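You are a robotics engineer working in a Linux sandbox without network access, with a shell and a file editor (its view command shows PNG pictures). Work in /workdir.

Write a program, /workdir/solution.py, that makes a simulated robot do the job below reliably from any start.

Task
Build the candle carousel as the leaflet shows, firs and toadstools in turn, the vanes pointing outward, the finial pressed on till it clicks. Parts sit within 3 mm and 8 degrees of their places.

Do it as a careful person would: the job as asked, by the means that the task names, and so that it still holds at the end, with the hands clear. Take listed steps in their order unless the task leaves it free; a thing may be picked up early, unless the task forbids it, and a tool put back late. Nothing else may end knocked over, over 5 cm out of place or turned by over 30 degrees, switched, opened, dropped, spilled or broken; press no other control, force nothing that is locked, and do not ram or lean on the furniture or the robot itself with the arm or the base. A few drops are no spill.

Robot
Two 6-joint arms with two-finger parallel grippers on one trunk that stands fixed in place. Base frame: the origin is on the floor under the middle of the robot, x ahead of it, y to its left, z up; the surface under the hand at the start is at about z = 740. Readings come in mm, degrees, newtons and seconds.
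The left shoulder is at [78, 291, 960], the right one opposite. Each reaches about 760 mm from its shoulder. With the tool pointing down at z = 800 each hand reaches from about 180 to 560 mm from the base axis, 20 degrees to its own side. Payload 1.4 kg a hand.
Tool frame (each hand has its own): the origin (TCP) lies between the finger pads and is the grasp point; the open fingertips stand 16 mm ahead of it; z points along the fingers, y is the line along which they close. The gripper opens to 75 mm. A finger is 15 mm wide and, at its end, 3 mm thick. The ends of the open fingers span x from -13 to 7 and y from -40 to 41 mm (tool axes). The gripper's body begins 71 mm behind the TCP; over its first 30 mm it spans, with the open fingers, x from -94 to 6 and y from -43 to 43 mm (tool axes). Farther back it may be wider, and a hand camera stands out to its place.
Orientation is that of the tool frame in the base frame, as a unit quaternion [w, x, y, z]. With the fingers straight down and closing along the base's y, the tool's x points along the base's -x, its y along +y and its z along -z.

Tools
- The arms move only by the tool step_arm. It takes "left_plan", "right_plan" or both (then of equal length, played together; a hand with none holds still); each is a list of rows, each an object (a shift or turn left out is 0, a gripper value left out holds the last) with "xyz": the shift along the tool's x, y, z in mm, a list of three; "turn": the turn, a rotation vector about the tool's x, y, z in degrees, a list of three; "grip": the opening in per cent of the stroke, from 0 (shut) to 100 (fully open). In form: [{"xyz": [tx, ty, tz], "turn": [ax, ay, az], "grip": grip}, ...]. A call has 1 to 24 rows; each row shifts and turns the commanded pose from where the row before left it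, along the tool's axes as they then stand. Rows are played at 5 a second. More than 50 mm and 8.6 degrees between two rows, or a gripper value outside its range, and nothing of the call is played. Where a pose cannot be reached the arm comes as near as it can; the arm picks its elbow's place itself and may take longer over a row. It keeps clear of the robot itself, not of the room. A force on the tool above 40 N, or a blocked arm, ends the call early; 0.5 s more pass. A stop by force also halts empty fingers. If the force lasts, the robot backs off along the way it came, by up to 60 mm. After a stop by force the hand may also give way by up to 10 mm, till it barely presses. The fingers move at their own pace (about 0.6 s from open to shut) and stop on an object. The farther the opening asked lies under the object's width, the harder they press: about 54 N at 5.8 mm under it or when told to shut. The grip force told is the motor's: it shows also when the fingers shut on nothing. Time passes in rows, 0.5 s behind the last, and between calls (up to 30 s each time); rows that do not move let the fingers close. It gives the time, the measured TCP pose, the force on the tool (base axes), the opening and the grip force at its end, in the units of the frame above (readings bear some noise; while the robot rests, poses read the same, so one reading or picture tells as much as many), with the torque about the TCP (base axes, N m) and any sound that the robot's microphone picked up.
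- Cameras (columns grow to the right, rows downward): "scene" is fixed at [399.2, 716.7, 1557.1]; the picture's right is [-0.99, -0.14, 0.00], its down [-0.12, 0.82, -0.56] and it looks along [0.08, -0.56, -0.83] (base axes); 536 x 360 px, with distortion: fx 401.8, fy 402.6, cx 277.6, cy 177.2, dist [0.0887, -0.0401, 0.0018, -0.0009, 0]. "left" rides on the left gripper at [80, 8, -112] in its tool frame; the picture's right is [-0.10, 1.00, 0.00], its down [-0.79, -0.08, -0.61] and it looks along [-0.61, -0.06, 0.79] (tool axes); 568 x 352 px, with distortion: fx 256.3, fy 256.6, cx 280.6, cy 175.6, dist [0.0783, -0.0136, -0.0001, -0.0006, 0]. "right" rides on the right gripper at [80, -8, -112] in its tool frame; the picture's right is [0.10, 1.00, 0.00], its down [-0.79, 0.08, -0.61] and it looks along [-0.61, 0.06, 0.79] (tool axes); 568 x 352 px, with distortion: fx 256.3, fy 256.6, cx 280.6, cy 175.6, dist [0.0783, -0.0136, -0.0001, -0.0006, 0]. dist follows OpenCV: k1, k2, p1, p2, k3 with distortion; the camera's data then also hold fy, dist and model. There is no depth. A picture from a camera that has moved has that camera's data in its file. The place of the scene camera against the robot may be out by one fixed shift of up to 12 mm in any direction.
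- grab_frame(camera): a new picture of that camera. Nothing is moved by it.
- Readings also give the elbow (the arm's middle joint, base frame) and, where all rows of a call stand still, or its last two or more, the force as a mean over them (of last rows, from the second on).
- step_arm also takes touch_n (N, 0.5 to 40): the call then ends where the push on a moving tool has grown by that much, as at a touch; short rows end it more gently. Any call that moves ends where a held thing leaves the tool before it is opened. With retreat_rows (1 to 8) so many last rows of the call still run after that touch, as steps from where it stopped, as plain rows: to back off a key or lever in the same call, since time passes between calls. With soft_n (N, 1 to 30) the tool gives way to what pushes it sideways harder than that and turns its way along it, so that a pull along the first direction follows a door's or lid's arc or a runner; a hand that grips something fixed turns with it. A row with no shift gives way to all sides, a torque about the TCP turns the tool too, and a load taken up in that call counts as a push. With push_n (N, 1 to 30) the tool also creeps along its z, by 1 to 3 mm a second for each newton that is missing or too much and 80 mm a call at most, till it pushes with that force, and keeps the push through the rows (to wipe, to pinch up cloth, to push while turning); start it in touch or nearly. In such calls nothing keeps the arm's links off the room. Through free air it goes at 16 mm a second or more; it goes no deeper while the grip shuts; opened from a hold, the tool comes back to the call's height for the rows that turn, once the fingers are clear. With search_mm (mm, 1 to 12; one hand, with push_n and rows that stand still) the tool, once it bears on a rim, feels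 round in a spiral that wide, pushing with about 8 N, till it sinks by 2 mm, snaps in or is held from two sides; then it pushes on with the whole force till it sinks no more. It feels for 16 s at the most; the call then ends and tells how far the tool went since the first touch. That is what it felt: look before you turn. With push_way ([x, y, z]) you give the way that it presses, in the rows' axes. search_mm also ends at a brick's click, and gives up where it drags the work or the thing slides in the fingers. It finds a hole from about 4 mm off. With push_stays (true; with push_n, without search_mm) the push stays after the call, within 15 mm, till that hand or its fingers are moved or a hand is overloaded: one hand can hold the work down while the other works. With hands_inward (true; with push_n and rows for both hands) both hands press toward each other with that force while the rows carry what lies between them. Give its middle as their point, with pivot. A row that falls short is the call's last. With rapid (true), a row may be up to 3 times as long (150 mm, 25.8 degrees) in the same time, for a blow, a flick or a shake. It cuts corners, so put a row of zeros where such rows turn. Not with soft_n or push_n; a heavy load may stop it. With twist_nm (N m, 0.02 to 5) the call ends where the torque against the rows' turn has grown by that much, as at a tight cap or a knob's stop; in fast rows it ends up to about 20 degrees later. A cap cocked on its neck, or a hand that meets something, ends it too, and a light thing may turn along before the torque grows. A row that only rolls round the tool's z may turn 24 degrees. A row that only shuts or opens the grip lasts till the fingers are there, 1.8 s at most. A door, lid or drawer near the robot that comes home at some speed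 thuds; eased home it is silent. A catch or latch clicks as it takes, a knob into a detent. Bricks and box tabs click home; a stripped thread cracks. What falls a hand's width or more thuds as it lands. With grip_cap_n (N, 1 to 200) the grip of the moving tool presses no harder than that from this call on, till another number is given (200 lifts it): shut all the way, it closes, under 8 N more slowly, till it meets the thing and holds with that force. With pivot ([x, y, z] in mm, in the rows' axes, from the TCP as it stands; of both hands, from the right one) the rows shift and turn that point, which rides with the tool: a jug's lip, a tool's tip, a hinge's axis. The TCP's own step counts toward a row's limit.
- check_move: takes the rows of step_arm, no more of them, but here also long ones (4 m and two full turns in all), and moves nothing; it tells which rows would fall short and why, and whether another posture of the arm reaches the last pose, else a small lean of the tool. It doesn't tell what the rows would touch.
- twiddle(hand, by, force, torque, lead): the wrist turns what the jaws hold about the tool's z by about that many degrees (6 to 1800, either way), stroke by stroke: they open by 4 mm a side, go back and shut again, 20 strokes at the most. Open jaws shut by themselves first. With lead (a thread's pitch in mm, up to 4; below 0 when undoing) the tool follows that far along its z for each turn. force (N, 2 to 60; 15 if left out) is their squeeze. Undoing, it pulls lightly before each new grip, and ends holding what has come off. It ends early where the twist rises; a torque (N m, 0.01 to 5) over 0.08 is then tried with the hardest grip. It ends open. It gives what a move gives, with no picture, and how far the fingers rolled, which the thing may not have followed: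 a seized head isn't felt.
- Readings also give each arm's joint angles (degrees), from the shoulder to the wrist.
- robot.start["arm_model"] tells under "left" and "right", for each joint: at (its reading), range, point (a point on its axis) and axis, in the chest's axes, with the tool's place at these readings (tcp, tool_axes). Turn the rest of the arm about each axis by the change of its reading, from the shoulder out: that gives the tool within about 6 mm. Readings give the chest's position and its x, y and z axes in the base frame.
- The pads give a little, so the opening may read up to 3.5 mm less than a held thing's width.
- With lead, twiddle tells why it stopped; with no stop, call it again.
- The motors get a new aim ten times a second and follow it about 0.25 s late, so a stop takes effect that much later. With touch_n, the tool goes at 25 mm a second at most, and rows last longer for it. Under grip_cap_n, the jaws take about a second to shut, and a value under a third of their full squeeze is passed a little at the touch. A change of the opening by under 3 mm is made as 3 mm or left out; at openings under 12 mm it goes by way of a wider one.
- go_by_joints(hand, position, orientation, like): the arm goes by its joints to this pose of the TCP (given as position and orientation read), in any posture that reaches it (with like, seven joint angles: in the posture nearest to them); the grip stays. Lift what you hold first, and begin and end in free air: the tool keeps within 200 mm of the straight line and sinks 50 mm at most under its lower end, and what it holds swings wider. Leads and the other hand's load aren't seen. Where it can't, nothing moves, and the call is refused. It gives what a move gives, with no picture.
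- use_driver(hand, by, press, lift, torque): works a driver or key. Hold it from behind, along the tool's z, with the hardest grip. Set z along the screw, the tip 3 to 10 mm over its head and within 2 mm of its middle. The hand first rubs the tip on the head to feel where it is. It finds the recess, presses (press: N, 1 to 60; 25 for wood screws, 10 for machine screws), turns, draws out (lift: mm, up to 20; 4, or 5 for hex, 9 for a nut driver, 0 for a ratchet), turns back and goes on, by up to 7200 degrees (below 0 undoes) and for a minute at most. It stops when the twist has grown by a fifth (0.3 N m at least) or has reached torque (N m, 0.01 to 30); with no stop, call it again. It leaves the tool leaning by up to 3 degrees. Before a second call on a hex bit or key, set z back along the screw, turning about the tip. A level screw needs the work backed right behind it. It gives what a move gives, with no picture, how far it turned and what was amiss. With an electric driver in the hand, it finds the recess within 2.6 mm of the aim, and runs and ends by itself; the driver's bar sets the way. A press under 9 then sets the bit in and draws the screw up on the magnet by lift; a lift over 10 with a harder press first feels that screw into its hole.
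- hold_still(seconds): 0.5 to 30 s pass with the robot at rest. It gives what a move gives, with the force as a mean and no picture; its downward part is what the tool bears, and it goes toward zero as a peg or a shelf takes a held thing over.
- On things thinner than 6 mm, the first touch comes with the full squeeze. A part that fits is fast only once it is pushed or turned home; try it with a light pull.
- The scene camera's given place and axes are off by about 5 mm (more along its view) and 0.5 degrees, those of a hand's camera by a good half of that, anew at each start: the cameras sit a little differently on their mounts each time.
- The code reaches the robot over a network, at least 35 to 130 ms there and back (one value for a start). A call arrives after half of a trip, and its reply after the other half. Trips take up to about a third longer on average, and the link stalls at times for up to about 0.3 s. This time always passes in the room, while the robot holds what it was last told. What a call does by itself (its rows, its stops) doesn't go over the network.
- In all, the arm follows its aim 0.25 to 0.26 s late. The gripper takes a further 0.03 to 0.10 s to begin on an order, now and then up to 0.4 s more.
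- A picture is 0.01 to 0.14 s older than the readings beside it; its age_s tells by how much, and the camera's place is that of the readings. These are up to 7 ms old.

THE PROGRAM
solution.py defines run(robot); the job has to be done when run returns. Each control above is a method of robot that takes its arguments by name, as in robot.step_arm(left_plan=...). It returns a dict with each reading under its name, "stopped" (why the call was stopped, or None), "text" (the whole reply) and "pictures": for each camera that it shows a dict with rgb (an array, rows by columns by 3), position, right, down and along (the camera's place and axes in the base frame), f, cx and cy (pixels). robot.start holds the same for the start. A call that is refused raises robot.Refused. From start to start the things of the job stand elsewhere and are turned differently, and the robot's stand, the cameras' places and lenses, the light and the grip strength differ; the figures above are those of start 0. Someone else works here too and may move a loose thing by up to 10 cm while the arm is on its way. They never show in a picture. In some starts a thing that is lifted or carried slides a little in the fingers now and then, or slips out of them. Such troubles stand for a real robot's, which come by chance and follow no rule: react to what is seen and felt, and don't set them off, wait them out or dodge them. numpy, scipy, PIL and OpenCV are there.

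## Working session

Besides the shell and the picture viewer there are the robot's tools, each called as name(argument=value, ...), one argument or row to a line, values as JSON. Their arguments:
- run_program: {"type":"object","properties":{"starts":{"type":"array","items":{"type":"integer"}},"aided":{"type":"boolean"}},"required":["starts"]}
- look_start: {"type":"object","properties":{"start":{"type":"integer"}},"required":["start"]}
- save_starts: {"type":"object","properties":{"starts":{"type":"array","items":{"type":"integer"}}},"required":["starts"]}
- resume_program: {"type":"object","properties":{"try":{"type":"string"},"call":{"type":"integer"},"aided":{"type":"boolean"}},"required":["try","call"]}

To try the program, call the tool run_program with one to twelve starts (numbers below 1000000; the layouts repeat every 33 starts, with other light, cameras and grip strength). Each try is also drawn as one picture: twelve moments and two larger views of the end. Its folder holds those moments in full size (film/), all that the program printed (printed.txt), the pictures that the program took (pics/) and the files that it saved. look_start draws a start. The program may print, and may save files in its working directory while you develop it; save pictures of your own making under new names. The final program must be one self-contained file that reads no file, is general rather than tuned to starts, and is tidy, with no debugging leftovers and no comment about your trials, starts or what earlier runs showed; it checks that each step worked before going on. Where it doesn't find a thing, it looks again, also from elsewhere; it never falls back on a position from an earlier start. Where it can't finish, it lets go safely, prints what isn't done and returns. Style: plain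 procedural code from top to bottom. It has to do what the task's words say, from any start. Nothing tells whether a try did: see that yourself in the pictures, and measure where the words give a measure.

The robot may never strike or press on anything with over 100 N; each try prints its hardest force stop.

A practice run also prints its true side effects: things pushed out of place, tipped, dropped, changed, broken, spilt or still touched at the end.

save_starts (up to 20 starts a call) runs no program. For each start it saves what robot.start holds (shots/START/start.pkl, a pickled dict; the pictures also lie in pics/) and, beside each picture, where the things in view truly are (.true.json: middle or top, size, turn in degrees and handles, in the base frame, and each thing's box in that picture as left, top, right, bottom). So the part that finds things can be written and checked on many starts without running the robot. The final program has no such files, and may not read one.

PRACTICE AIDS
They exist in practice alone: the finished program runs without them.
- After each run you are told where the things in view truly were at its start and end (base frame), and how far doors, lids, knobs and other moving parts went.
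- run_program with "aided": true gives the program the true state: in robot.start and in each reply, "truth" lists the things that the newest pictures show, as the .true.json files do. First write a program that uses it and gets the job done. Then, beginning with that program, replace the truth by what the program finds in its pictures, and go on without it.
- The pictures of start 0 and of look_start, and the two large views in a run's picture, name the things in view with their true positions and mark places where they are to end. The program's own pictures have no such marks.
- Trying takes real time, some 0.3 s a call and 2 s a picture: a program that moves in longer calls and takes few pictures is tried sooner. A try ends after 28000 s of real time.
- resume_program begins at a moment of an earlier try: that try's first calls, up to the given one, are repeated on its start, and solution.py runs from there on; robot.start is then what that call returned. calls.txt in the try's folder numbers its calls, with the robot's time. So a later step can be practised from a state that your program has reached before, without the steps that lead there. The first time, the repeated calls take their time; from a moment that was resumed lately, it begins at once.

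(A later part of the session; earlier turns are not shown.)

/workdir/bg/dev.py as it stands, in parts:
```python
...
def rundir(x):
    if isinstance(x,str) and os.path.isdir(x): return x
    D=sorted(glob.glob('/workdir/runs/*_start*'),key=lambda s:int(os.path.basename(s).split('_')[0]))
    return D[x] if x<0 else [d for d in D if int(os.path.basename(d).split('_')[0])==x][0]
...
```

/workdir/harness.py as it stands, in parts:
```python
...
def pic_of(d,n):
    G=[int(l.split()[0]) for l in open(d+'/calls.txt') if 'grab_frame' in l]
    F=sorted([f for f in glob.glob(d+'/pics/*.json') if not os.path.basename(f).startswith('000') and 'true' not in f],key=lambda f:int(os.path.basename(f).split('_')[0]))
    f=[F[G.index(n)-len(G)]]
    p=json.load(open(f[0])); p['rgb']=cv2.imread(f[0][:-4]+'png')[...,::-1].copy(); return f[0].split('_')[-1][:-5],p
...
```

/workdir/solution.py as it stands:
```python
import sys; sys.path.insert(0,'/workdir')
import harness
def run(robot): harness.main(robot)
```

```bash
cd /workdir; grep -n -A32 "^def press" src/e_move.py; grep -n "PUSHES" src/*.py | head; for d in runs/03[2-7]_start*; do echo "$(basename $d) $(grep -h ' clicked ' $d/log.txt | tr '\n' ' ') $(grep -c 'finial does not go home' $d/log.txt) $(grep -B4 ' clicked ' $d/log.txt | grep pushed | tail -1 | cut -c1-120)"; done
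```

```text
329:def press(job, hand, easy, force):
330-    """From an easy aim, pushes straight down with a force for a second, trembling, and eases off again."""
331-    path = easy + np.outer(np.r_[1:5, [5] * 6, 4:-1:-1] / 5, strain_for(hand.q, force))
332-    if joint_room(path).min() < -9:
333-        raise Setback(f'the {hand.name} hand cannot push any harder')
334-    play(job, hand, shaken(path, 2.8, 0))
src/h_plan.py:93:PUSHES = dict({kind: (3, 6, 9) for kind in SHAPES}, finial=(6, 12, 16, 20, 24, 28, 32, 20, 32))
src/h_plan.py:221:                                                 seats[0].depth + 14, 0, max(PUSHES[kind]))[0] for hand in job.hands}
src/h_plan.py:309:    cost, k = best_poses(hand, poses, hold_of(hand), RELEASE, around, seats[0].depth + 14, slack, max(PUSHES[kind]))
src/j_steps.py:275:    for force in PUSHES[part.kind]:
032_start194  1298 clicked 16  0  1297 pushed 12 [-0.5 -0.3 1.5 -0.1 0.8 0.3] [-2.4 3.3 -0.9] False [-41. 44. -35. 52. 13. -16.]
033_start194  0 
034_start198  1046 clicked 16  0  1045 pushed 12 [-0.2 -0.5 1.6 -0. 0.1 -0.1] [1.1 1.1 0. ] False [43. 39. -26. 47. 2. -0.]
034_start199  0 
034_start202  1370 clicked 12  0  1369 pushed 6 [-0.4 -0.5 1.8 1.2 -1.8 -0.6] [1.9 0.8 0.4] False [33. 36. -17. 24. 3. -1.]
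034_start203  1436 clicked 16  0  1435 pushed 12 [0.6 0.4 1.4 0.6 -0.6 0.2] [1.6 1.5 2.4] False [32. 39. -17. 14. -6. 8.]
034_start204  1264 clicked 16  0  1263 pushed 12 [0.5 -0.8 1.6 -2.5 -1.5 -0.6] [0.4 0.3 -0.6] False [32. 39. -23. 32. 3. -1.]
034_start205  1109 clicked 16  0  1108 pushed 12 [1.2 0.5 1.4 2.5 -4.3 0.7] [1.4 -1.3 3.4] False [-20. 21. -3. 52. 3. -5.]
034_start207  1230 clicked 16  0  1229 pushed 12 [-0.1 0.2 2.3 0.7 0.9 0. ] [-4.2 1. -2.5] False [-22. 28. -13. 49. -5. -0.]
035_start208  1449 clicked 16  0  1448 pushed 12 [-0.3 -0.5 1.3 -2.6 0.7 0.2] [5.2 -2.7 1.8] False [-16. 41. -33. 60. -0. 2.]
035_start209  1215 clicked 16  0  1214 pushed 12 [0.3 -0.5 1.5 -0.4 0.1 0. ] [2.7 -1.1 0.7] False [-30. 37. -26. 56. -0. 0.]
035_start211  1194 clicked 16  0  1193 pushed 12 [-1. -0. 1.7 1.6 2.1 0.5] [-3.8 -2.3 -0.7] False [40. 39. -25. 45. 14. 3.]
035_start212  1343 clicked 16  0  1342 pushed 12 [0.5 0.1 1. 0.5 0.3 -0.2] [-2.5 1.3 0.5] False [-29. 24. -4. 34. -2. -2.]
035_start213  1220 clicked 12  0  1219 pushed 6 [-0.1 0.2 1.7 0.7 -1.1 -0.3] [-2.8 -4.6 1.9] False [57. 40. -20. 54. -30. -110.]
035_start215  1667 clicked 16  0  1666 pushed 12 [-0.9 0.3 3.1 0.5 0.7 0.3] [-1.8 -1.3 -0.3] False [26. 41. -23. 56. 25. 110.]
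035_start216  1468 clicked 16  0  1467 pushed 12 [0. 0.1 2.2 -0.1 -1.5 0.6] [-0.2 0.4 0. ] False [-26. 35. -18. 36. -1. 3.]
036_start217  1117 clicked 12  0  1116 pushed 6 [-0.1 -0. 1.9 -0.3 -2.5 1.1] [-1.3 1.1 2.3] False [-26. 13. 12. 32. 2. -10.]
036_start218  1111 clicked 16  0  1110 pushed 12 [0.6 -0.2 1.2 0.4 -1.3 1.1] [-1.8 0. 1.2] False [-31. 27. -7. 36. 5. 1.]
036_start219  1336 clicked 16  0  1335 pushed 12 [1.2 0.3 11.7 0.7 -1.8 0.2] [3.1 1.5 1.6] False [28. 41. -32. 46. 3. 4.]
036_start220  1217 clicked 16  0  1216 pushed 12 [1. -0.6 0.9 -0.8 -0.7 0.2] [1.5 -1.6 2.9] False [-28. 24. -7. 51. 8. -6.]
036_start221  1251 clicked 16  0  1250 pushed 12 [-0.3 0. 7.8 1. -0.1 -0. ] [-4.8 -3.4 -1.7] False [37. 51. -48. 46. 3. -6.]
036_start222  1380 clicked 16  0  1379 pushed 12 [-0.7 -0.3 2.3 -0.4 0.2 0.1] [1.1 -0.5 1.3] False [-24. 39. -22. 30. -4. 6.]
036_start224  1321 clicked 16  0  1320 pushed 12 [0.1 0.6 1.8 0.7 -0.8 0.4] [0.3 0. 2. ] False [-22. 33. -17. 45. -6. 50.]
037_start225  1231 clicked 16  0  1230 pushed 12 [0.4 0.8 6.7 0.8 -0.5 0.4] [-5.4 -4.4 -2.4] False [39. 47. -41. 62. 7. 45.]
037_start226  1248 clicked 16  0  1247 pushed 12 [-0.5 -0.6 1.3 -1.3 1.1 0.3] [0. 0.1 -0.9] False [36. 45. -34. 35. 6. -6.]
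037_start228  1185 clicked 12  0  1184 pushed 6 [0.1 -0. 1.7 -0.5 -2.1 0.3] [-1.6 0.7 1.1] False [-24. 25. -3. 37. 4. -1.]
037_start230  1409 clicked 16  0  1408 pushed 12 [-0.2 -0.8 1.3 -0.1 -0.6 -0.1] [-3.1 -0.8 0.3] False [30. 46. -29. 24. 4. -5.]
037_start232  1245 clicked 16  0  1244 pushed 12 [0.5 0.4 1.4 1.8 -1.8 -0.9] [2.1 1.7 0.7] False [35. 33. 11. -20. -11. 3.]
037_start233  1206 clicked 16  0  1205 pushed 12 [0.3 0.3 1.5 0.9 -1.2 -0.3] [1.2 1.5 1.5] False [58. 27. 9. -9. -14. 11.]
037_start247  1813 clicked 24  5  1812 pushed 20 [-0.7 0.3 4.7 0.6 -0.3 1.7] [1.1 -2.3 0.9] False [-46. 54. -44. 51. 29. 74.]
```

```bash
cd /workdir; grep -n -A40 "^def plan_seating" src/h_plan.py; grep -n -B1 -A22 "^def sink" src/e_move.py; grep -n -i "stiff" src/*.py | head -20
```

```text
305:def plan_seating(job, hand, seats, slack=1.0):
306-    """The cost, the seat and the part's pose on it for the best way to set what a hand holds."""
307-    kind, around = hand.held.kind, surroundings(job, hand, partner=())
308-    poses = seat_poses(kind, seats)
309-    cost, k = best_poses(hand, poses, hold_of(hand), RELEASE, around, seats[0].depth + 14, slack, max(PUSHES[kind]))
310-    return Bag(cost=cost[0], seat=seats[k[0] * len(seats) // len(poses)], T=poses[k[0]])
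311-
312-
313-def plan_stroke(job, wheel, degrees):
314-    """The free hand and the grasp on a wheel's axle that best turn it so far, or a part of the way. None if none do."""
315-    grasps = AXLES[wheel.kind]
316-    for most in (60, 30, 15):
317-        strokes, step = [], np.clip(degrees, -most, most)
318-        for hand in [hand for hand in job.hands if not hand.held]:
319-            tools = (wheel.T @ spin(np.linspace(0, step, 5)))[:, None, None] @ ROUND @ grasps.T[:, None]
320-            q, gaps = joints_for(hand, tools), grasps.width + OPENING
321-            usable = (joint_room(q).min(0) > 3) & (abs(np.diff(q, axis=0)).max((0, 3)) < 40)
322-            tools[0][~usable] = np.nan
323-            costs = pose_costs(hand, tools[0], gaps, surroundings(job, hand, [wheel], partner=()), 0)
324-            fixed = surroundings(job, hand, with_riders(job, [wheel]), partner=())
325-            for k, j in zip(*np.nonzero(np.isfinite(costs))):
326-                leaving = joints_for(hand, tools[-1, k, j] @ at(0, 0, -BACK_OFF))
327-                if joint_room(leaving) > 0:
328-                    spare = room_at(hand, fixed, np.r_[q[1:, k, j], [leaving]], gaps[k], None, 3).min()
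329-                    cost = costs[k, j] + grasps.cost[k] + tightness(spare) + strain(hand, q[-1, k, j])
330-                    strokes.append(Bag(cost=cost, wheel=wheel, degrees=step, hand=hand, T=ROUND[j] @ grasps.T[k],
331-                                       width=grasps.width[k]))
332-        if any(stroke.cost < np.inf for stroke in strokes):
333-            return min(strokes, key=lambda stroke: stroke.cost)
334-    return None
335-
336-
337-def plan_turn(job, hand, seats, limit):
338-    """The first stroke of the best turn of the seats' wheel after which a held part can be set, or None."""
339-    wheel, pose, costs = seats[0].parent, seats[0].parent.T, {}
340-    for degrees in (-135, -90, -60, -30, 30, 60, 90, 135, 180):
341-        wheel.T = pose @ spin(degrees)
342-        costs[degrees] = TURN_COST + abs(degrees) / 6 + plan_seating(job, hand, seats).cost
343-    wheel.T = pose
344-    for degrees in sorted(costs, key=costs.get):
345-        stroke = plan_stroke(job, wheel, degrees) if costs[degrees] < limit else None
310-
311:def sink(job, hand, depth, rows, tremble=0):
312-    """Lowers the hand's aim, so that it pushes on where it can't follow."""
313-    change = joints_for(hand, at(0, 0, -depth) @ tool_pose(hand)) - hand.q
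314-    path = hand.aim + np.linspace(0, 1, rows + 1)[1:, None] * change
315-    ending = shaken(np.tile(path[-1], (8, 1)), tremble, 0) if tremble else path[:0]
316-    if joint_room(path[-1]) < -9 or not play(job, hand, np.r_[shaken(path, tremble, tremble), ending]):
317-        raise Setback(f'the {hand.name} hand was stopped on its way down')
318-
319-
320-STIFFNESS = np.array([80, 80, 80, 10, 10, 10]) * np.pi / 180
321-
322-
323-def strain_for(q, force):
324-    """How many degrees beyond where they stand the joints are aimed to push straight down with a force."""
325-    heights = links(q[..., None, :] + 0.01 * np.eye(7, 6, -1))[-1][..., 2, 3]
326-    return force * np.degrees(heights[..., :1] - heights[..., 1:]) / 10 / STIFFNESS
327-
328-
329-def press(job, hand, easy, force):
330-    """From an easy aim, pushes straight down with a force for a second, trembling, and eases off again."""
331-    path = easy + np.outer(np.r_[1:5, [5] * 6, 4:-1:-1] / 5, strain_for(hand.q, force))
332-    if joint_room(path).min() < -9:
333-        raise Setback(f'the {hand.name} hand cannot push any harder')
src/e_move.py:320:STIFFNESS = np.array([80, 80, 80, 10, 10, 10]) * np.pi / 180
src/e_move.py:326:    return force * np.degrees(heights[..., :1] - heights[..., 1:]) / 10 / STIFFNESS
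```

```bash
cd /workdir; ls runs/037_start247/dbg14* runs/037_start247/dbg17* runs/037_start247/dbg18*; python3 - <<'E'
from harness import *
d=rundir('037_start247') if False else '/workdir/runs/037_start247'
G=[int(l.split()[0]) for l in open(d+'/calls.txt') if 'grab_frame' in l]
print([g for g in G if 1420<g<1445])
ims=[]
for n in (1433,1434,1436,1437):
    if n in G:
        name,p=pic_of(d,n); ims.append(p['rgb'][...,::-1]); print(n,name)
im=np.vstack([np.hstack(ims[:2]),np.hstack(ims[2:4])])
cv2.imwrite('v/a.png',cv2.resize(im,None,fx=1.4,fy=1.4))
E
sed -n '/^142[4-9] /p;/^14[34][0-9] /p' runs/037_start247/texts.txt | cut -c1-220
```

```text
runs/037_start247/dbg1404_hole.png
runs/037_start247/dbg1410_over.png
runs/037_start247/dbg1469_review.png
runs/037_start247/dbg1478_hole.png
runs/037_start247/dbg1484_over.png
runs/037_start247/dbg1708_review.png
runs/037_start247/dbg1716_hole.png
runs/037_start247/dbg1721_hole.png
runs/037_start247/dbg1727_over.png
runs/037_start247/dbg1772_review.png
runs/037_start247/dbg1779_hole.png
runs/037_start247/dbg1785_over.png
runs/037_start247/dbg1818_left.png
runs/037_start247/dbg1836_review.png
[1421, 1423, 1424, 1427, 1428, 1430, 1431, 1433, 1434, 1436, 1437, 1439, 1440, 1443, 1444]
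1433 left
1434 right
1436 left
1437 right
1425 step_arm ('left_plan', 16) 2869.6 22.0 35.0 [-0.7, 1.0, 1.9] [-1.1, 0.2, -0.2] []
1426 step_arm ('left_plan', 15) 2873.2 22.0 35.0 [-1.1, 0.3, 1.2] [-1.6, 0.5, 0.0] []
1429 step_arm ('left_plan', 15) 2877.2 22.0 35.0 [-0.9, 0.8, 3.1] [-1.8, 0.7, 0.1] []
1432 step_arm ('left_plan', 16) 2881.5 22.0 35.0 [-2.3, 2.4, 0.3] [-0.8, 1.0, -1.0] []
1435 step_arm ('left_plan', 17) 2885.9 22.0 35.0 [-0.9, 0.0, 1.0] [-1.3, 0.0, -0.6] []
1438 step_arm ('left_plan', 18) 2890.5 22.0 35.0 [-3.9, 4.3, 1.5] [-1.6, 0.2, -0.7] []
1441 step_arm ('left_plan', 19) 2893.4 22.0 35.0 [-4.0, 4.3, 0.9] [-0.1, 0.0, 0.1] ['stopped in row 10 (left hand): the arm was blocked (hand on something outside); the commanded pose is now the measured one']
1442 go_by_joints 2894.2 22.0 35.0 [-1.3, 0.6, 0.3] [0.0, -1.0, -0.6] []
1445 step_arm ('left_plan', 23) 2897.3 22.0 35.0 [-3.2, 3.9, 0.4] [-0.8, 0.6, -1.3] ['stopped in row 11 (left hand): the arm was blocked (hand on something outside); the commanded pose is now the measured one']
1446 go_by_joints 2898.1 22.0 35.0 [-2.9, 2.4, -0.5] [-0.1, 0.9, -0.3] []
1449 step_arm ('left_plan', 18) 2902.7 22.0 35.0 [-5.3, 4.4, 1.6] [0.0, 0.8, 0.6] []
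```

View /workdir/v/a.png

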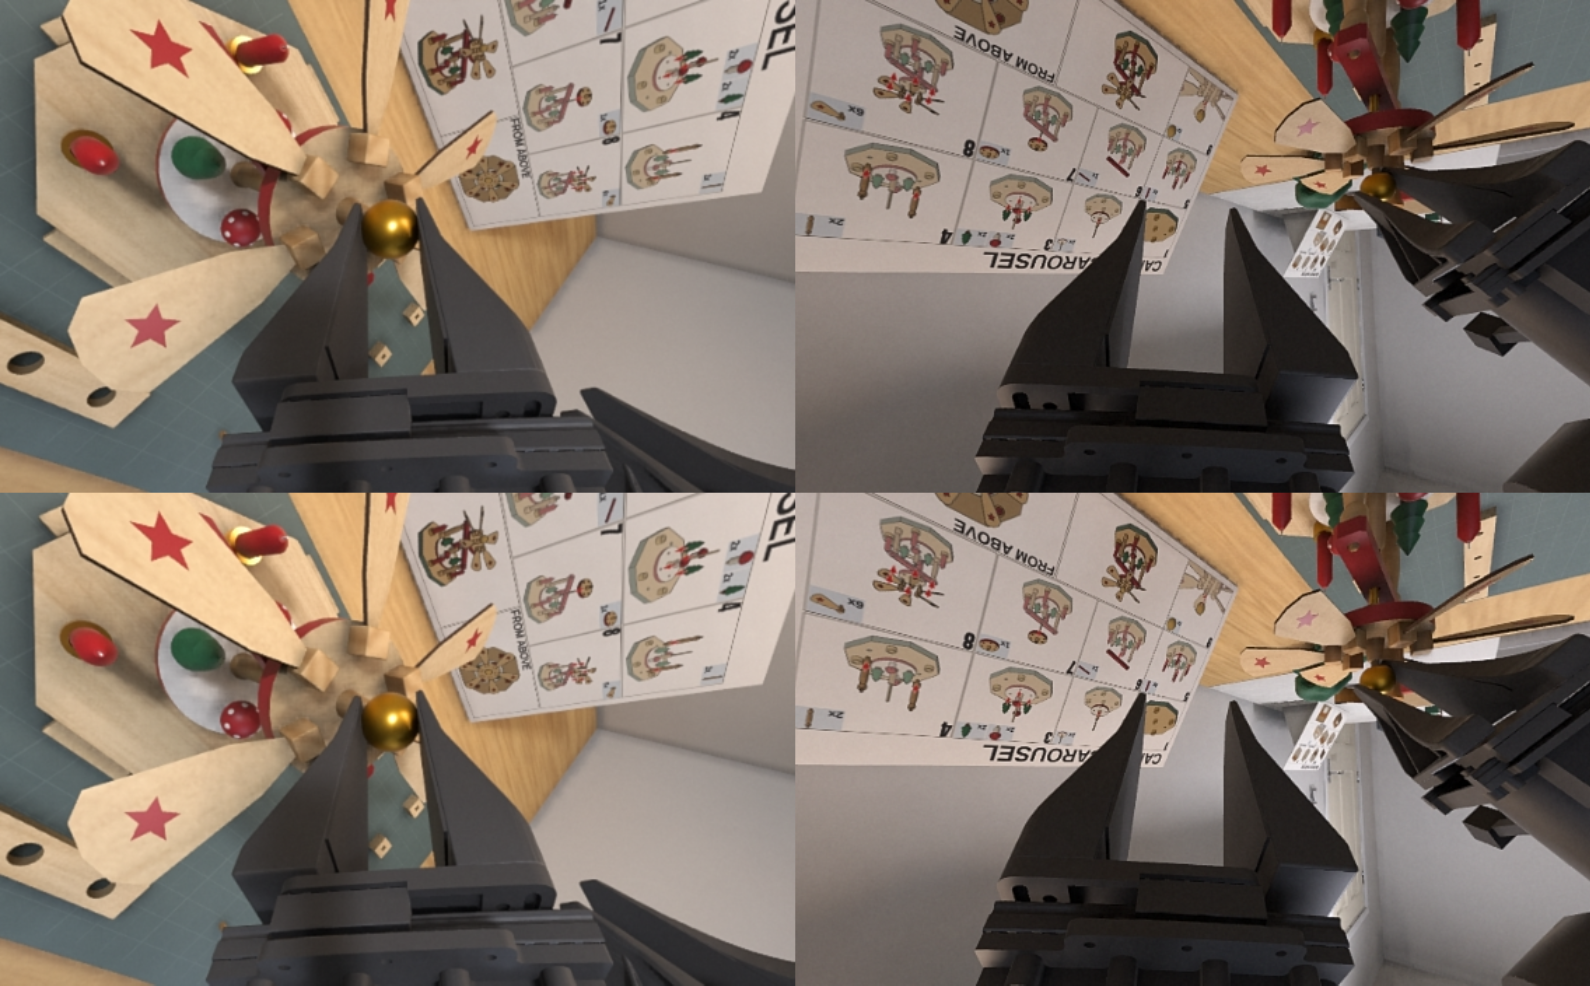

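```bash
cd /workdir; sed -n 1,520p final.py
```

```text
"""Builds the candle carousel with two arms and their hand cameras.

All poses are 4 x 4 matrices in the kit's frame: its origin is on the mat under the middle of the carousel's base,
x points away from the robot and z up. Lengths are in mm and angles in degrees.
"""
import cv2
import numpy as np
from scipy.spatial import ConvexHull, cKDTree
from scipy.spatial.transform import Rotation

X, Y, UP = np.eye(3)
RANDOM = np.random.default_rng(0)


class Bag:
    """A plain record of named values."""

    def __init__(self, **values):
        vars(self).update(values)


class Setback(Exception):
    """A step that didn't work. The job goes on from the state that it left."""


# ---------------------------------------------------------------- poses

def norm(v):
    return np.linalg.norm(v, axis=-1)


def unit(v):
    v = np.asarray(v, float)
    return v / np.maximum(norm(v), 1e-12)[..., None]


def angle(a, b):
    return np.degrees(np.arccos(np.clip((unit(a) * unit(b)).sum(-1), -1, 1)))


def frame(shift=(0, 0, 0), R=np.eye(3)):
    T = np.zeros(np.broadcast_shapes(np.shape(shift)[:-1], np.shape(R)[:-2]) + (4, 4))
    T[..., :3, :3], T[..., :3, 3], T[..., 3, 3] = R, shift, 1
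    return T


def turn(vector):
    """The pure rotation about a rotation vector."""
    vector = np.array(vector, float)
    R = Rotation.from_rotvec(vector.reshape(-1, 3), degrees=True).as_matrix()
    return frame(R=R.reshape(vector.shape + (3,)))


def tilt(a, b):
    """The least rotation that takes one direction to another."""
    return turn(unit(np.cross(a, b)) * angle(a, b)[..., None])


def spin(degrees, axis=UP):
    return turn(np.multiply.outer(degrees, axis))


def turn_vector(T):
    return Rotation.from_matrix(T[..., :3, :3].reshape(-1, 3, 3)).as_rotvec(degrees=True).reshape(T.shape[:-2] + (3,))


def inv(T):
    R = np.swapaxes(T[..., :3, :3], -1, -2)
    return frame(-(R @ T[..., :3, 3:])[..., 0], R)


def apply(T, points):
    points = np.asarray(points, float)
    if points.ndim == 1:
        return T[..., :3, :3] @ points + T[..., :3, 3]
    return points @ np.swapaxes(T[..., :3, :3], -1, -2) + T[..., None, :3, 3]


def nudged(T, step, pivot=(0, 0, 0)):
    """The pose shifted and turned by a six-vector in the outer axes, about one of its own points."""
    centre = apply(T, pivot)
    return frame(centre + step[..., :3]) @ turn(step[..., 3:]) @ frame(-centre) @ T


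def offset(T, goal, pivot=(0, 0, 0)):
    """The six-vector that nudges a pose onto a goal."""
    return np.concatenate([apply(goal, pivot) - apply(T, pivot), turn_vector(goal @ inv(T))], -1)


def grid(*values):
    """All combinations of the values, one array for each."""
    return [a.ravel() for a in np.meshgrid(*values, indexing='ij')]


# ---------------------------------------------------------------- shapes
# A shape has convex solids, for hiding and collisions, and samples of its edges, for matching with pictures.
# An edge sample is a row: point, tangent, the normals of the faces to its left and right, their materials,
# whether it shows from the front too, and its length.

WOOD, MAT, RED, GREEN, WHITE, GOLD, DARK, ANY, PALE, BRIGHT = range(10)


def ring(radius, count, z=0, phase=0):
    a = np.radians(phase) + np.arange(count) * 2 * np.pi / count
    return np.c_[radius * np.cos(a), radius * np.sin(a), np.full(count, float(z))]


def rectangle(length, width):
    return np.array([(-length, -width), (length, -width), (length, width), (-length, width)]) / 2


def pieces_along(length, step):
    return max(1, int(round(length / step)))


def edge(a, b, normals, materials, shows, step):
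    count = pieces_along(norm(b - a), step)
    rest = np.r_[unit(b - a), np.ravel(normals), materials, shows, norm(b - a) / count]
    return np.c_[a + np.outer((np.arange(count) + 0.5) / count, b - a), np.tile(rest, (count, 1))]


def piece(edges=(), solids=()):
    return Bag(edges=np.concatenate([np.zeros((0, 16)), *edges]), solids=list(solids))


def lathe(profile, materials, step=1.5):
    """A turned body. The profile runs upward as (radius, height); materials has one entry for each band."""
    profile = np.array([(0, profile[0][1]), *profile, (0, profile[-1][1])], float)
    materials = np.broadcast_to(materials, len(profile) - 1)
    along = unit(np.diff(profile, axis=0))
    edges, solids = [], []

    def normals(band, count, phase=0):
        return ring(along[band, 1], count, -along[band, 0], phase)

    for k, ((r0, z0), (r1, z1)) in enumerate(zip(profile, profile[1:])):
        if k and r0:
            count = max(16, pieces_along(2 * np.pi * r0, step))
            shows = along[k] @ along[k - 1] < 0.75 or materials[k] != materials[k - 1]
            rest = np.tile([materials[k], materials[k - 1], shows, 2 * np.pi * r0 / count], (count, 1))
            edges.append(np.c_[ring(r0, count, z0), ring(1, count, 0, 90), normals(k, count), normals(k - 1, count),
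                               rest])
        if z1 > z0:
            length = np.hypot(r1 - r0, z1 - z0)
            count = pieces_along(length, step)
            rest = np.c_[ring(along[k, 0], 40, along[k, 1]), normals(k, 40, -4.5), normals(k, 40, 4.5),
                         np.tile([materials[k], materials[k], 0, length / count], (40, 1))]
            for share in (np.arange(count) + 0.5) / count:
                edges.append(np.c_[ring(r0 + share * (r1 - r0), 40, z0 + share * (z1 - z0)), rest])
            sides = 12 if max(r0, r1) < 20 else 24
            solids.append(np.r_[ring(r0, sides, z0), ring(r1, sides, z1)])
    return piece(edges, solids)


def prism(outline, z0, z1, top=WOOD, side=WOOD, step=2.0):
    """An upright prism over a convex outline that runs anticlockwise."""
    low, high = (np.c_[np.asarray(outline)[:, :2], np.full(len(outline), z)] for z in (z0, z1))
    out = np.cross(unit(low - np.roll(low, 1, 0)), UP)
    edges = []
    for k in range(len(low)):
        edges += [edge(high[k - 1], high[k], (UP, out[k]), (top, side), 1, step),
                  edge(low[k - 1], low[k], (out[k], -UP), (side, top), 1, step),
                  edge(low[k - 1], high[k - 1], (out[k - 1], out[k]), (side, side), out[k - 1] @ out[k] < 0.6, step)]
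    return piece(edges, [np.r_[low, high]])


def loft(sections, material, step=1.5):
    """A body through convex cross-sections that run anticlockwise as seen from the last one."""
    here = np.array(sections, float)
    ahead = np.roll(here, -1, 1)
    sides = unit(np.cross(ahead[1:] - here[:-1], here[1:] - ahead[:-1]))
    end = np.broadcast_to(unit(np.cross(here[0, 1] - here[0, 0], here[0, 2] - here[0, 1])), sides[:1].shape)
    faces = np.concatenate([-end, sides, end])
    edges = []
    for i, k in np.ndindex(here.shape[:2]):
        edges.append(edge(here[i, k], ahead[i, k], (faces[i + 1, k], faces[i, k]), [material] * 2, 0, step))
        if i:
            edges.append(edge(here[i - 1, k], here[i, k], (faces[i, k - 1], faces[i, k]), [material] * 2, 0, step))
    return piece(edges, [np.r_[a, b] for a, b in zip(here, here[1:])])


def patch(outline, z, inside, outside, facing=1):
    """A hole or a print in a level face that looks up (1) or down (-1)."""
    corners = np.c_[np.asarray(outline)[::facing, :2], np.full(len(outline), z)]
    return piece([edge(corners[k - 1], corners[k], [facing * UP] * 2, (inside, outside), 1, 1.2)
                  for k in range(len(corners))])


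def hole(diameter, z, outside=WOOD, facing=1):
    return patch(ring(diameter / 2 / np.cos(np.pi / 16), 16), z, DARK, outside, facing)


def placed(body, T):
    edges = body.edges.copy()
    edges[:, :3] = apply(T, edges[:, :3])
    edges[:, 3:12] = (edges[:, 3:12].reshape(-1, 3, 3) @ T[:3, :3].T).reshape(-1, 9)
    return Bag(edges=edges, solids=[apply(T, solid) for solid in body.solids])


def at(x, y, z=0):
    return frame((x, y, z))


def block(xs, ys, zs):
    return np.transpose(grid(xs, ys, zs)).astype(float)


def skin(solids, step=2.5):
    """Points about so far apart on the surface of solids."""
    faces = np.concatenate([solid[ConvexHull(solid).simplices] for solid in solids])
    area = norm(np.cross(faces[:, 1] - faces[:, 0], faces[:, 2] - faces[:, 0])) / 2
    faces = np.repeat(faces, np.ceil(4 * area / step ** 2).astype(int), axis=0)
    points = np.r_[np.concatenate(solids), np.einsum('nk,nkj->nj', RANDOM.dirichlet([1, 1, 1], len(faces)), faces)]
    return points[np.unique(np.round(points / step), axis=0, return_index=True)[1]]


def shape(*pieces, flat=()):
    """Joins pieces into one shape; those under flat add their edges only."""
    solids = [solid for p in pieces for solid in p.solids]
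    hulls = [np.unique(ConvexHull(solid).equations.round(4), axis=0) for solid in solids]
    most = max(map(len, hulls))
    middles = np.array([(solid.min(0) + solid.max(0)) / 2 for solid in solids])
    corners = np.concatenate(solids)
    centre = (corners.min(0) + corners.max(0)) / 2
    return Bag(edges=np.concatenate([p.edges for p in (*pieces, *flat)]), solids=solids, skin=skin(solids),
               planes=np.array([hull[np.arange(most) % len(hull)] for hull in hulls]), middles=middles,
               radii=np.array([norm(solid - middle).max() for solid, middle in zip(solids, middles)]),
               corners=corners[ConvexHull(corners).vertices], middle=centre, radius=norm(corners - centre).max())


def gap_to(body, points):
    """About how far the nearest of the points is outside a shape."""
    points = points[norm(points - body.middle) < body.radius + 10]
    return (body.planes[..., :3] @ points.T + body.planes[..., 3:]).max(1).min(initial=10)


# ---------------------------------------------------------------- the kit, its parts and the grippers

TABLE_Z = -9.0
MAT_X, MAT_Y = (-213.3, 115.6), (-399.6, 399.6)
BASE_TOP = 17.7
CUPS = ring(76.15, 4, 0, 45)
PILLAR_HOLES = [at(0, -68), at(0, 68)]
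FIGURE_RACK = [at(-63.3, y) for y in (184, 238, 292, 346)]
VANE_BLOCKS = [at(x, y) for x in (-63.3, 2.7, 68.7) for y in (-165.2, -285.2)]
CANDLE_RACK = [at(-163.3, y) for y in (-75, -25, 25, 75)]
PILLAR_RACK = [at(36.7, y, 1) for y in (297, 353)]
SPINDLE_BLOCK = at(36.7, 200)


def kit_shape():
    cup = [lathe([(10.35, BASE_TOP), (10.35, 29.7)], GOLD), hole(13.9, 29.7, GOLD)]
    vane_block = [prism(rectangle(20, 20), 0, 14), patch(rectangle(6.1, 6.1), 14, DARK, WOOD)]
    return shape(
        prism(ring(95.3 / np.cos(np.pi / 8), 8, 0, 22.5), 0, BASE_TOP, WOOD, ANY),
        lathe([(7.8, BASE_TOP), (7.8, 29.6)], GOLD), hole(5.4, 29.6, GOLD),
        *[placed(p, frame(place)) for p in cup for place in CUPS],
        *[placed(hole(7.6, BASE_TOP), T) for T in PILLAR_HOLES],
        *[placed(prism(rectangle(10, 50), 0, 5), spin(a) @ at(101, 0)) for a in (0, 90, 180, 270)],
        placed(prism(rectangle(24.2, 210), 0, 10), at(-63.3, 265)), *[placed(hole(6.1, 10), T) for T in FIGURE_RACK],
        placed(prism(rectangle(40, 40), 0, 20), SPINDLE_BLOCK), placed(hole(6.3, 20), SPINDLE_BLOCK),
        placed(prism(rectangle(28, 200), 0, 10), at(-163.3, 0)),
        placed(lathe([(2.5, 0), (2.5, 12)], WOOD), at(-153.3, -190)),
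        placed(prism(rectangle(26.2, 90), 0, 14), at(36.7, 325)),
        *[placed(p, T) for p in vane_block for T in VANE_BLOCKS],
        flat=[prism(block(MAT_X, MAT_Y, 0)[[0, 2, 3, 1]], TABLE_Z, 0, MAT, ANY, step=4)])


def turntable_shape():
    profile = [(1.3, 0), (2.87, 2), (2.87, 26), (48, 26), (48, 33.8), (8.8, 33.8), (6.9, 40),
               (6.9, 80.2), (4.4, 85), (2.87, 85), (2.87, 148), (1.3, 150)]
    return shape(lathe(profile, [GOLD] * 3 + [RED, RED, WHITE] + [WOOD] * 4 + [GOLD] * 3),
                 *[placed(hole(5.6, 33.8, WHITE), frame(place)) for place in ring(33, 4)])


def fir_shape():
    profile = [(2, 0), (2.66, 1), (2.66, 7.5), (5.8, 7.5), (5.8, 18.1), (12.2, 18.1), (6.9, 30.2), (10.2, 30.2),
               (5, 41.2), (7.7, 41.2), (0.4, 54.4)]
    return shape(lathe(profile, [ANY] * 5 + [GREEN] * 7))


def toadstool_shape():
    profile = [(2, 0), (2.66, 1), (2.66, 7.4), (7, 7.4), (6.9, 27.5), (12.4, 27.5), (12.4, 30.2), (11.4, 32),
               (9.3, 36), (5.3, 38.8), (0.5, 40)]
    return shape(lathe(profile, [ANY] * 3 + [WHITE] * 2 + [RED] * 7))


def pillar_shape():
    return shape(lathe([(2.5, 0), (3.4, 1), (3.4, 13), (8.5, 13), (8.5, 24.6), (5.6, 31), (7.3, 45), (7.55, 60),
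                        (7.3, 77), (5.5, 92), (7.95, 98.2), (7.95, 107.7), (2.88, 107.7), (2.88, 118.8),
                        (2.2, 119.8)], WOOD))


def candle_shape():
    return shape(lathe([(5.9, 0), (6.9, 1.5), (6.9, 56), (1.1, 64)], RED))


def beam_shape():
    half = np.array([(78, -9), (81, -6), (81, 6), (78, 9)])
    holes = [placed(hole(diameter, z, RED, facing), at(x, 0))
             for x, diameter in ((-68, 6.25), (0, 7.2), (68, 6.25)) for z, facing in ((9, 1), (0, -1))]
    return shape(prism(np.r_[half, -half], 0, 9, RED, RED), *holes)


def hub_shape():
    profile = [(7, 0), (7, 12), (37, 12), (37, 24), (7, 24), (5, 40), (2.6, 40), (2.6, 47), (1.9, 48)]
    socket = patch(rectangle(6.16, 6.16), 24, DARK, WOOD)
    return shape(lathe(profile, [WOOD, WOOD, RED, RED] + [WOOD] * 6),
                 *[placed(socket, spin(a) @ at(28, 0)) for a in range(0, 360, 60)])


BLADE = at(0, 0, 20.15) @ spin(25.2, X)


def vane_shape():
    half = np.array([(5.8, -4.4), (24.1, -11.1), (66, -18), (73.1, -11)])
    blade = prism(np.r_[half, [(75, 0)], half[::-1] * (1, -1)], -0.95, 0.95, WOOD, ANY)
    star = ring(8, 10, 0, 90) * np.tile([1, 0.47], 5)[:, None] + 56 * X
    peg = loft([np.c_[rectangle(side, side), [z] * 4] for side, z in ((3.9, 2), (5.9, 3.3), (5.9, 13.4))], WOOD, 1)
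    prints = [patch(star, 0.95 * facing, RED, WOOD, facing) for facing in (1, -1)]
    return shape(peg, prism(rectangle(11.5, 11.5), 13.4, 27, step=1), *[placed(p, BLADE) for p in (blade, *prints)])


BALL = 9.6


def finial_shape():
    a = np.linspace(-np.arcsin(BALL / 11.7), 1.48, 16)
    return shape(lathe(11.7 * np.c_[np.cos(a), np.sin(a) - np.sin(a[0])], GOLD), hole(5.7, 0, GOLD, -1))


def finger_shape(side):
    """One finger in the tool's frame with the gripper shut."""
    sections = [[(far, side * inner, z), (7.8, side * inner, z), (7.8, side * outer, z),
                 (far, side * (inner + 2.5), z)][::side]
                for z, far, inner, outer in ((-55.5, -78.8, 1.9, 24.3), (-36, -51.3, 2.7, 16.5),
                                             (-12.9, -29.4, 0.7, 6.8), (13.6, -4.6, -0.45, 2.15))]
    return shape(loft(sections, DARK), piece(solids=[block((-97, 8), (0, side * 28), (-72, -55))]))


def palm_shape(body):
    """The gripper's body, the wrist and the camera on its stalk, in the tool's frame."""
    wrist = np.r_[ring(36, 8, -200), ring(36, 8, -100)] - 44 * X
    camera = [block((-20, 80), (-16, 16), (-136, -116)), block((72, 104), (-24, 24), (-138, -106))]
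    return shape(piece(solids=[*body.solids, wrist, *camera]))


KIT = kit_shape()
SHAPES = dict(turntable=turntable_shape(), fir=fir_shape(), toadstool=toadstool_shape(), pillar=pillar_shape(),
              candle=candle_shape(), beam=beam_shape(), hub=hub_shape(), vane=vane_shape(), finial=finial_shape())
COUNTS = dict(turntable=1, fir=2, toadstool=2, pillar=2, candle=4, beam=1, hub=1, vane=6, finial=1)
FINGERS = {side: finger_shape(side) for side in (-1, 1)}
BODY = shape(piece(solids=[block((-97, 8), (-52, 52), (-101, -65))]))
PALM = palm_shape(BODY)
STAND = shape(piece(solids=[block((-90, 163), (-420, 420), (800, 858))]))


# ---------------------------------------------------------------- matching shapes with pictures
# A node is a pose relative to its parent (or to the kit), with or without a shape.

def node(T, parent=None, shape=None, **more):
    return Bag(T=np.array(T, float), parent=parent, shape=shape, **more)


def world(n):
    return n.T if n.parent is None else world(n.parent) @ n.T


def set_world(n, T):
    n.T = T if n.parent is None else inv(world(n.parent)) @ T


def lineage(n):
    return [] if n is None else [id(n)] + lineage(n.parent)


def project(view, points):
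    """Pixels of points that are given in the camera's frame."""
    xy = np.clip(points[..., :2] / np.maximum(points[..., 2:], 1), -1.6, 1.6)
    x, y = xy[..., 0], xy[..., 1]
    k1, k2, p1, p2 = view.distortion[:4]
    r = np.minimum(x * x + y * y, 2.6)
    gain = 1 + k1 * r + k2 * r * r
    return np.stack([x * gain + 2 * p1 * x * y + p2 * (r + 2 * x * x),
                     y * gain + p1 * (r + 2 * y * y) + 2 * p2 * x * y], -1) * view.focal + view.centre


def pixels(view, points):
    return project(view, apply(inv(world(view.camera)), points))


def in_picture(view, uv, margin=4):
    return ((uv > margin) & (uv < view.size - 1 - margin)).all(-1)


def rays(view, uv):
    matrix = np.r_[np.c_[np.diag(view.focal), view.centre], [UP]]
    xy = cv2.undistortPoints(np.array(uv, float).reshape(-1, 1, 2), matrix, view.distortion)[:, 0]
    return unit(np.c_[xy, np.ones(len(xy))]) @ world(view.camera)[:3, :3].T


def eye(view):
    return world(view.camera)[:3, 3]


def sample(image, uv):
    return cv2.remap(image, uv.astype(np.float32), None, cv2.INTER_LINEAR, borderMode=cv2.BORDER_REPLICATE)


def hidden(origin, points, body, grow):
    """Which of the points a body, grown by so much, hides from the origin."""
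    back = inv(world(body))
    origin = apply(back, origin)
    ways = apply(back, points) - origin
    lengths, ways = norm(ways), unit(ways)
    middles, radii = body.shape.middles - origin, body.shape.radii + grow
    along = ways @ middles.T
    ray, solid = np.nonzero(((middles ** 2).sum(1) - along ** 2 < radii ** 2) & (along - radii < lengths[:, None]))
    planes = body.shape.planes[solid]
    slope = np.einsum('nfj,nj->nf', planes[..., :3], ways[ray])
    meet = (grow - planes[..., :3] @ origin - planes[..., 3]) / np.where(abs(slope) < 1e-9, 1e-9, slope)
    enter, leave = np.where(slope < 0, meet, 0).max(1), np.where(slope < 0, 1e9, meet).min(1)
    result = np.zeros(len(points), bool)
    result[ray[(enter > 0) & (enter < leave) & (enter < lengths[ray] - 0.2 - 4 * max(grow, 0))]] = True
    return result


def in_sight(origin, points, bodies, own=None):
    seen = np.ones(len(points), bool)
    ways = unit(points - origin)
    for body in bodies:
        middle = apply(world(body), body.shape.middle) - origin
        near = seen & (middle @ middle - (ways @ middle) ** 2 < (body.shape.radius + 3) ** 2)
        if near.any():
            seen[near] = ~hidden(origin, points[near], body, -0.15 if body is own else getattr(body, 'doubt', 0.3))
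    return seen


def contour(view, body, scene, spacing=2.0):
    """The visible edge samples of a body in a view, about so many pixels apart."""
    edges = body.shape.edges
    to_camera = inv(world(view.camera)) @ world(body)
    to_eye = unit(inv(to_camera)[:3, 3] - edges[:, :3])
    left, right = (to_eye * edges[:, 6:9]).sum(1), (to_eye * edges[:, 9:12]).sum(1)
    index = np.nonzero(((left > 0) != (right > 0)) | ((edges[:, 14] > 0) & (left > 0.12) & (right > 0.12)))[0]
    points = apply(to_camera, edges[index, :3])
    uv = project(view, points)
    tangent = 5 * (project(view, points + 0.2 * edges[index, 3:6] @ to_camera[:3, :3].T) - uv)
    usable = (points[:, 2] > 15) & in_picture(view, uv)
    run = np.cumsum(np.minimum(norm(tangent) * edges[index, 15] * usable, spacing)) / spacing
    usable &= np.diff(np.floor(np.r_[0, run + 1e-6])) > 0
    usable[usable] = in_sight(eye(view), apply(world(body), edges[index[usable], :3]), [*view.blockers, *scene], body)
    index, tangent = index[usable], unit(tangent[usable])
    return Bag(view=view, body=body, points=edges[index, :3], uv=uv[usable],
               normal=np.c_[-tangent[:, 1], tangent[:, 0]],
               left=np.where(left[index] > 0, edges[index, 12], ANY).astype(int),
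               right=np.where(right[index] > 0, edges[index, 13], ANY).astype(int))


def nearby_edges(line, reach):
    """The likeliest picture edges across each sample of a contour: offsets in pixels, and scores from 0 to 1."""
    view, normal = line.view, line.normal[:, None]
    steps = np.arange(-reach - 2, reach + 2.01, 0.5)
    across = line.uv[:, None] + normal * steps[:, None]
    colours = sum(sample(view.image, across + k * normal[..., ::-1] * (1, -1)) for k in (-1, 0, 1)) / 3
    change = colours[:, 5:-3] - colours[:, 3:-5]
    grey = change.mean(2)
    slope = np.sqrt(grey ** 2 + 3 * ((change - grey[..., None]) ** 2).sum(2))
    before, here, after = slope[:, :-2], slope[:, 1:-1], slope[:, 2:]
    contrast = here / (0.06 * colours[:, 5:-5].mean(2) + 3)
    scores = np.where((here >= before) & (here > after), contrast ** 2 / (1 + contrast ** 2), 0)
    if view.likeness is not None:
        for material, side in ((line.left, -1), (line.right, 1)):
            u, v = np.clip(np.round(across[:, 5:-5] + side * 1.8 * normal).astype(int), 0, view.size - 1).T
            scores = scores * (0.3 + 0.7 / 255 * view.likeness[material, v, u].T)
    offsets = steps[5:-5] + 0.25 * (before - after) / np.minimum(before - 2 * here + after, -1e-6)
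    best = np.argsort(-scores, axis=1)[:, :4]
    return np.take_along_axis(offsets, best, 1), np.take_along_axis(scores, best, 1)


def spread(shift, tilt, T=np.eye(4)):
    """The covariance of a pose that is known within so many mm and degrees along the axes of T."""
    axes = np.kron(np.eye(2), T[:3, :3])
    return axes @ np.diag(np.r_[shift * np.ones(3), tilt * np.ones(3)] ** 2) @ axes.T


def loose(n, covariance, pivot=(0, 0, 0)):
    """Lets a fit move a node from where it is now."""
    return Bag(node=n, weight=np.linalg.inv(covariance), pivot=pivot, prior=n.T.copy())


def pull_of(line, sigma, slots, pivots):
    """The weight and the pull that a contour's nearby picture edges put on the loose nodes. Notes its match."""
    camera, places = world(line.view.camera), apply(world(line.body), line.points)
    seen = apply(inv(camera), places)
    misses = line.offsets - ((project(line.view, seen) - line.uv) * line.normal).sum(1)[:, None]
    odds = line.scores * np.exp(-0.5 * (misses / sigma) ** 2)
    line.match = odds.max(1)
    odds /= odds.sum(1, keepdims=True) + 0.15
    trust = odds.sum(1) / (1.5 * max(1, 0.7 * sigma)) ** 2
    miss = (odds * misses).sum(1) / (odds.sum(1) + 1e-9)
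    gain = line.normal * line.view.focal / seen[:, 2:]
    way = np.c_[gain, -(gain * seen[:, :2]).sum(1) / seen[:, 2]] @ camera[:3, :3].T
    slopes, moving = np.zeros((len(places), 6 * len(slots))), lineage(line.body)
    for key in (set(moving) ^ set(lineage(line.view.camera))) & set(slots):
        slope = np.c_[way, np.radians(np.cross(places - pivots[key], way))]
        slopes[:, slots[key]] = slope if key in moving else -slope
    return slopes.T * trust @ slopes, slopes.T * trust @ miss


def fit(pairs, unknowns, scene, widths=(4, 2, 1.2)):
    """Moves the loose nodes until the edges of the (view, body) pairs lie on those of the pictures.

    The widths say how many pixels off the edges may be in each round. Returns the contours, each with how well
    its samples match, and the weight matrix of the result.
    """
    unknowns = list({id(u.node): u for u in unknowns}.values())
    slots = {id(u.node): slice(6 * k, 6 * k + 6) for k, u in enumerate(unknowns)}
    size = 6 * len(unknowns)
    for width in widths:
```

```bash
cd /workdir; grep -n -E "#" final.py | grep -v -- "-----" | cut -c1-170; grep -n -i -E "open\(|pickle|truth|debug|start [0-9]|trial|import " final.py
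```

```text
96:# A shape has convex solids, for hiding and collisions, and samples of its edges, for matching with pictures.
97:# An edge sample is a row: point, tangent, the normals of the faces to its left and right, their materials,
98:# whether it shows from the front too, and its length.
359:# A node is a pose relative to its parent (or to the kit), with or without a shape.
548:# Joints are counted from the pose with the upper arm upright and the rest pointing straight ahead.
1249:# Each kind has a mark: a patch of colour with its area in mm2, the point on the part that it stands for, and how far
1250:# that point may be from the patch's middle. The rests are the part's own directions that are up as it stands or lies.
1611:# A set of grasps has the tool's poses on the part (T), the part's width between the fingers, and a cost for each.
1968:# Each kind has seats on the kit or on a carrier. The depth is how far a part goes down from its first touch.
2724:TROUBLES = (Setback, ValueError, IndexError)  # the last two: a fit or a search had nothing to go on
6:import cv2
7:import numpy as np
8:from scipy.spatial import ConvexHull, cKDTree
9:from scipy.spatial.transform import Rotation
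2120:            trials = world(hand.tool) @ frame(steps[:, :3]) @ turn(steps[:, 3:]) @ RANDOM.choice(guesses, len(steps))
2121:            poses += [inv(world(hand.tool)) @ pose for pose in narrowed(views, part.kind, trials, 4, False)]
2174:            trial = new_part(part.kind, part.T)
2176:            lines = fit([(view, trial)], [loose(trial, spread(1.5, 2))], [*others, trial], (3, 1.5))[0]
```

```bash
cd /workdir; cp solution.py stub_solution.py; cp final.py solution.py; cp final.py old/final_v1.py; python3 -c "import solution; print('ok')"; ls runs | tail -2
```

```text
ok
037_start233
037_start247
```

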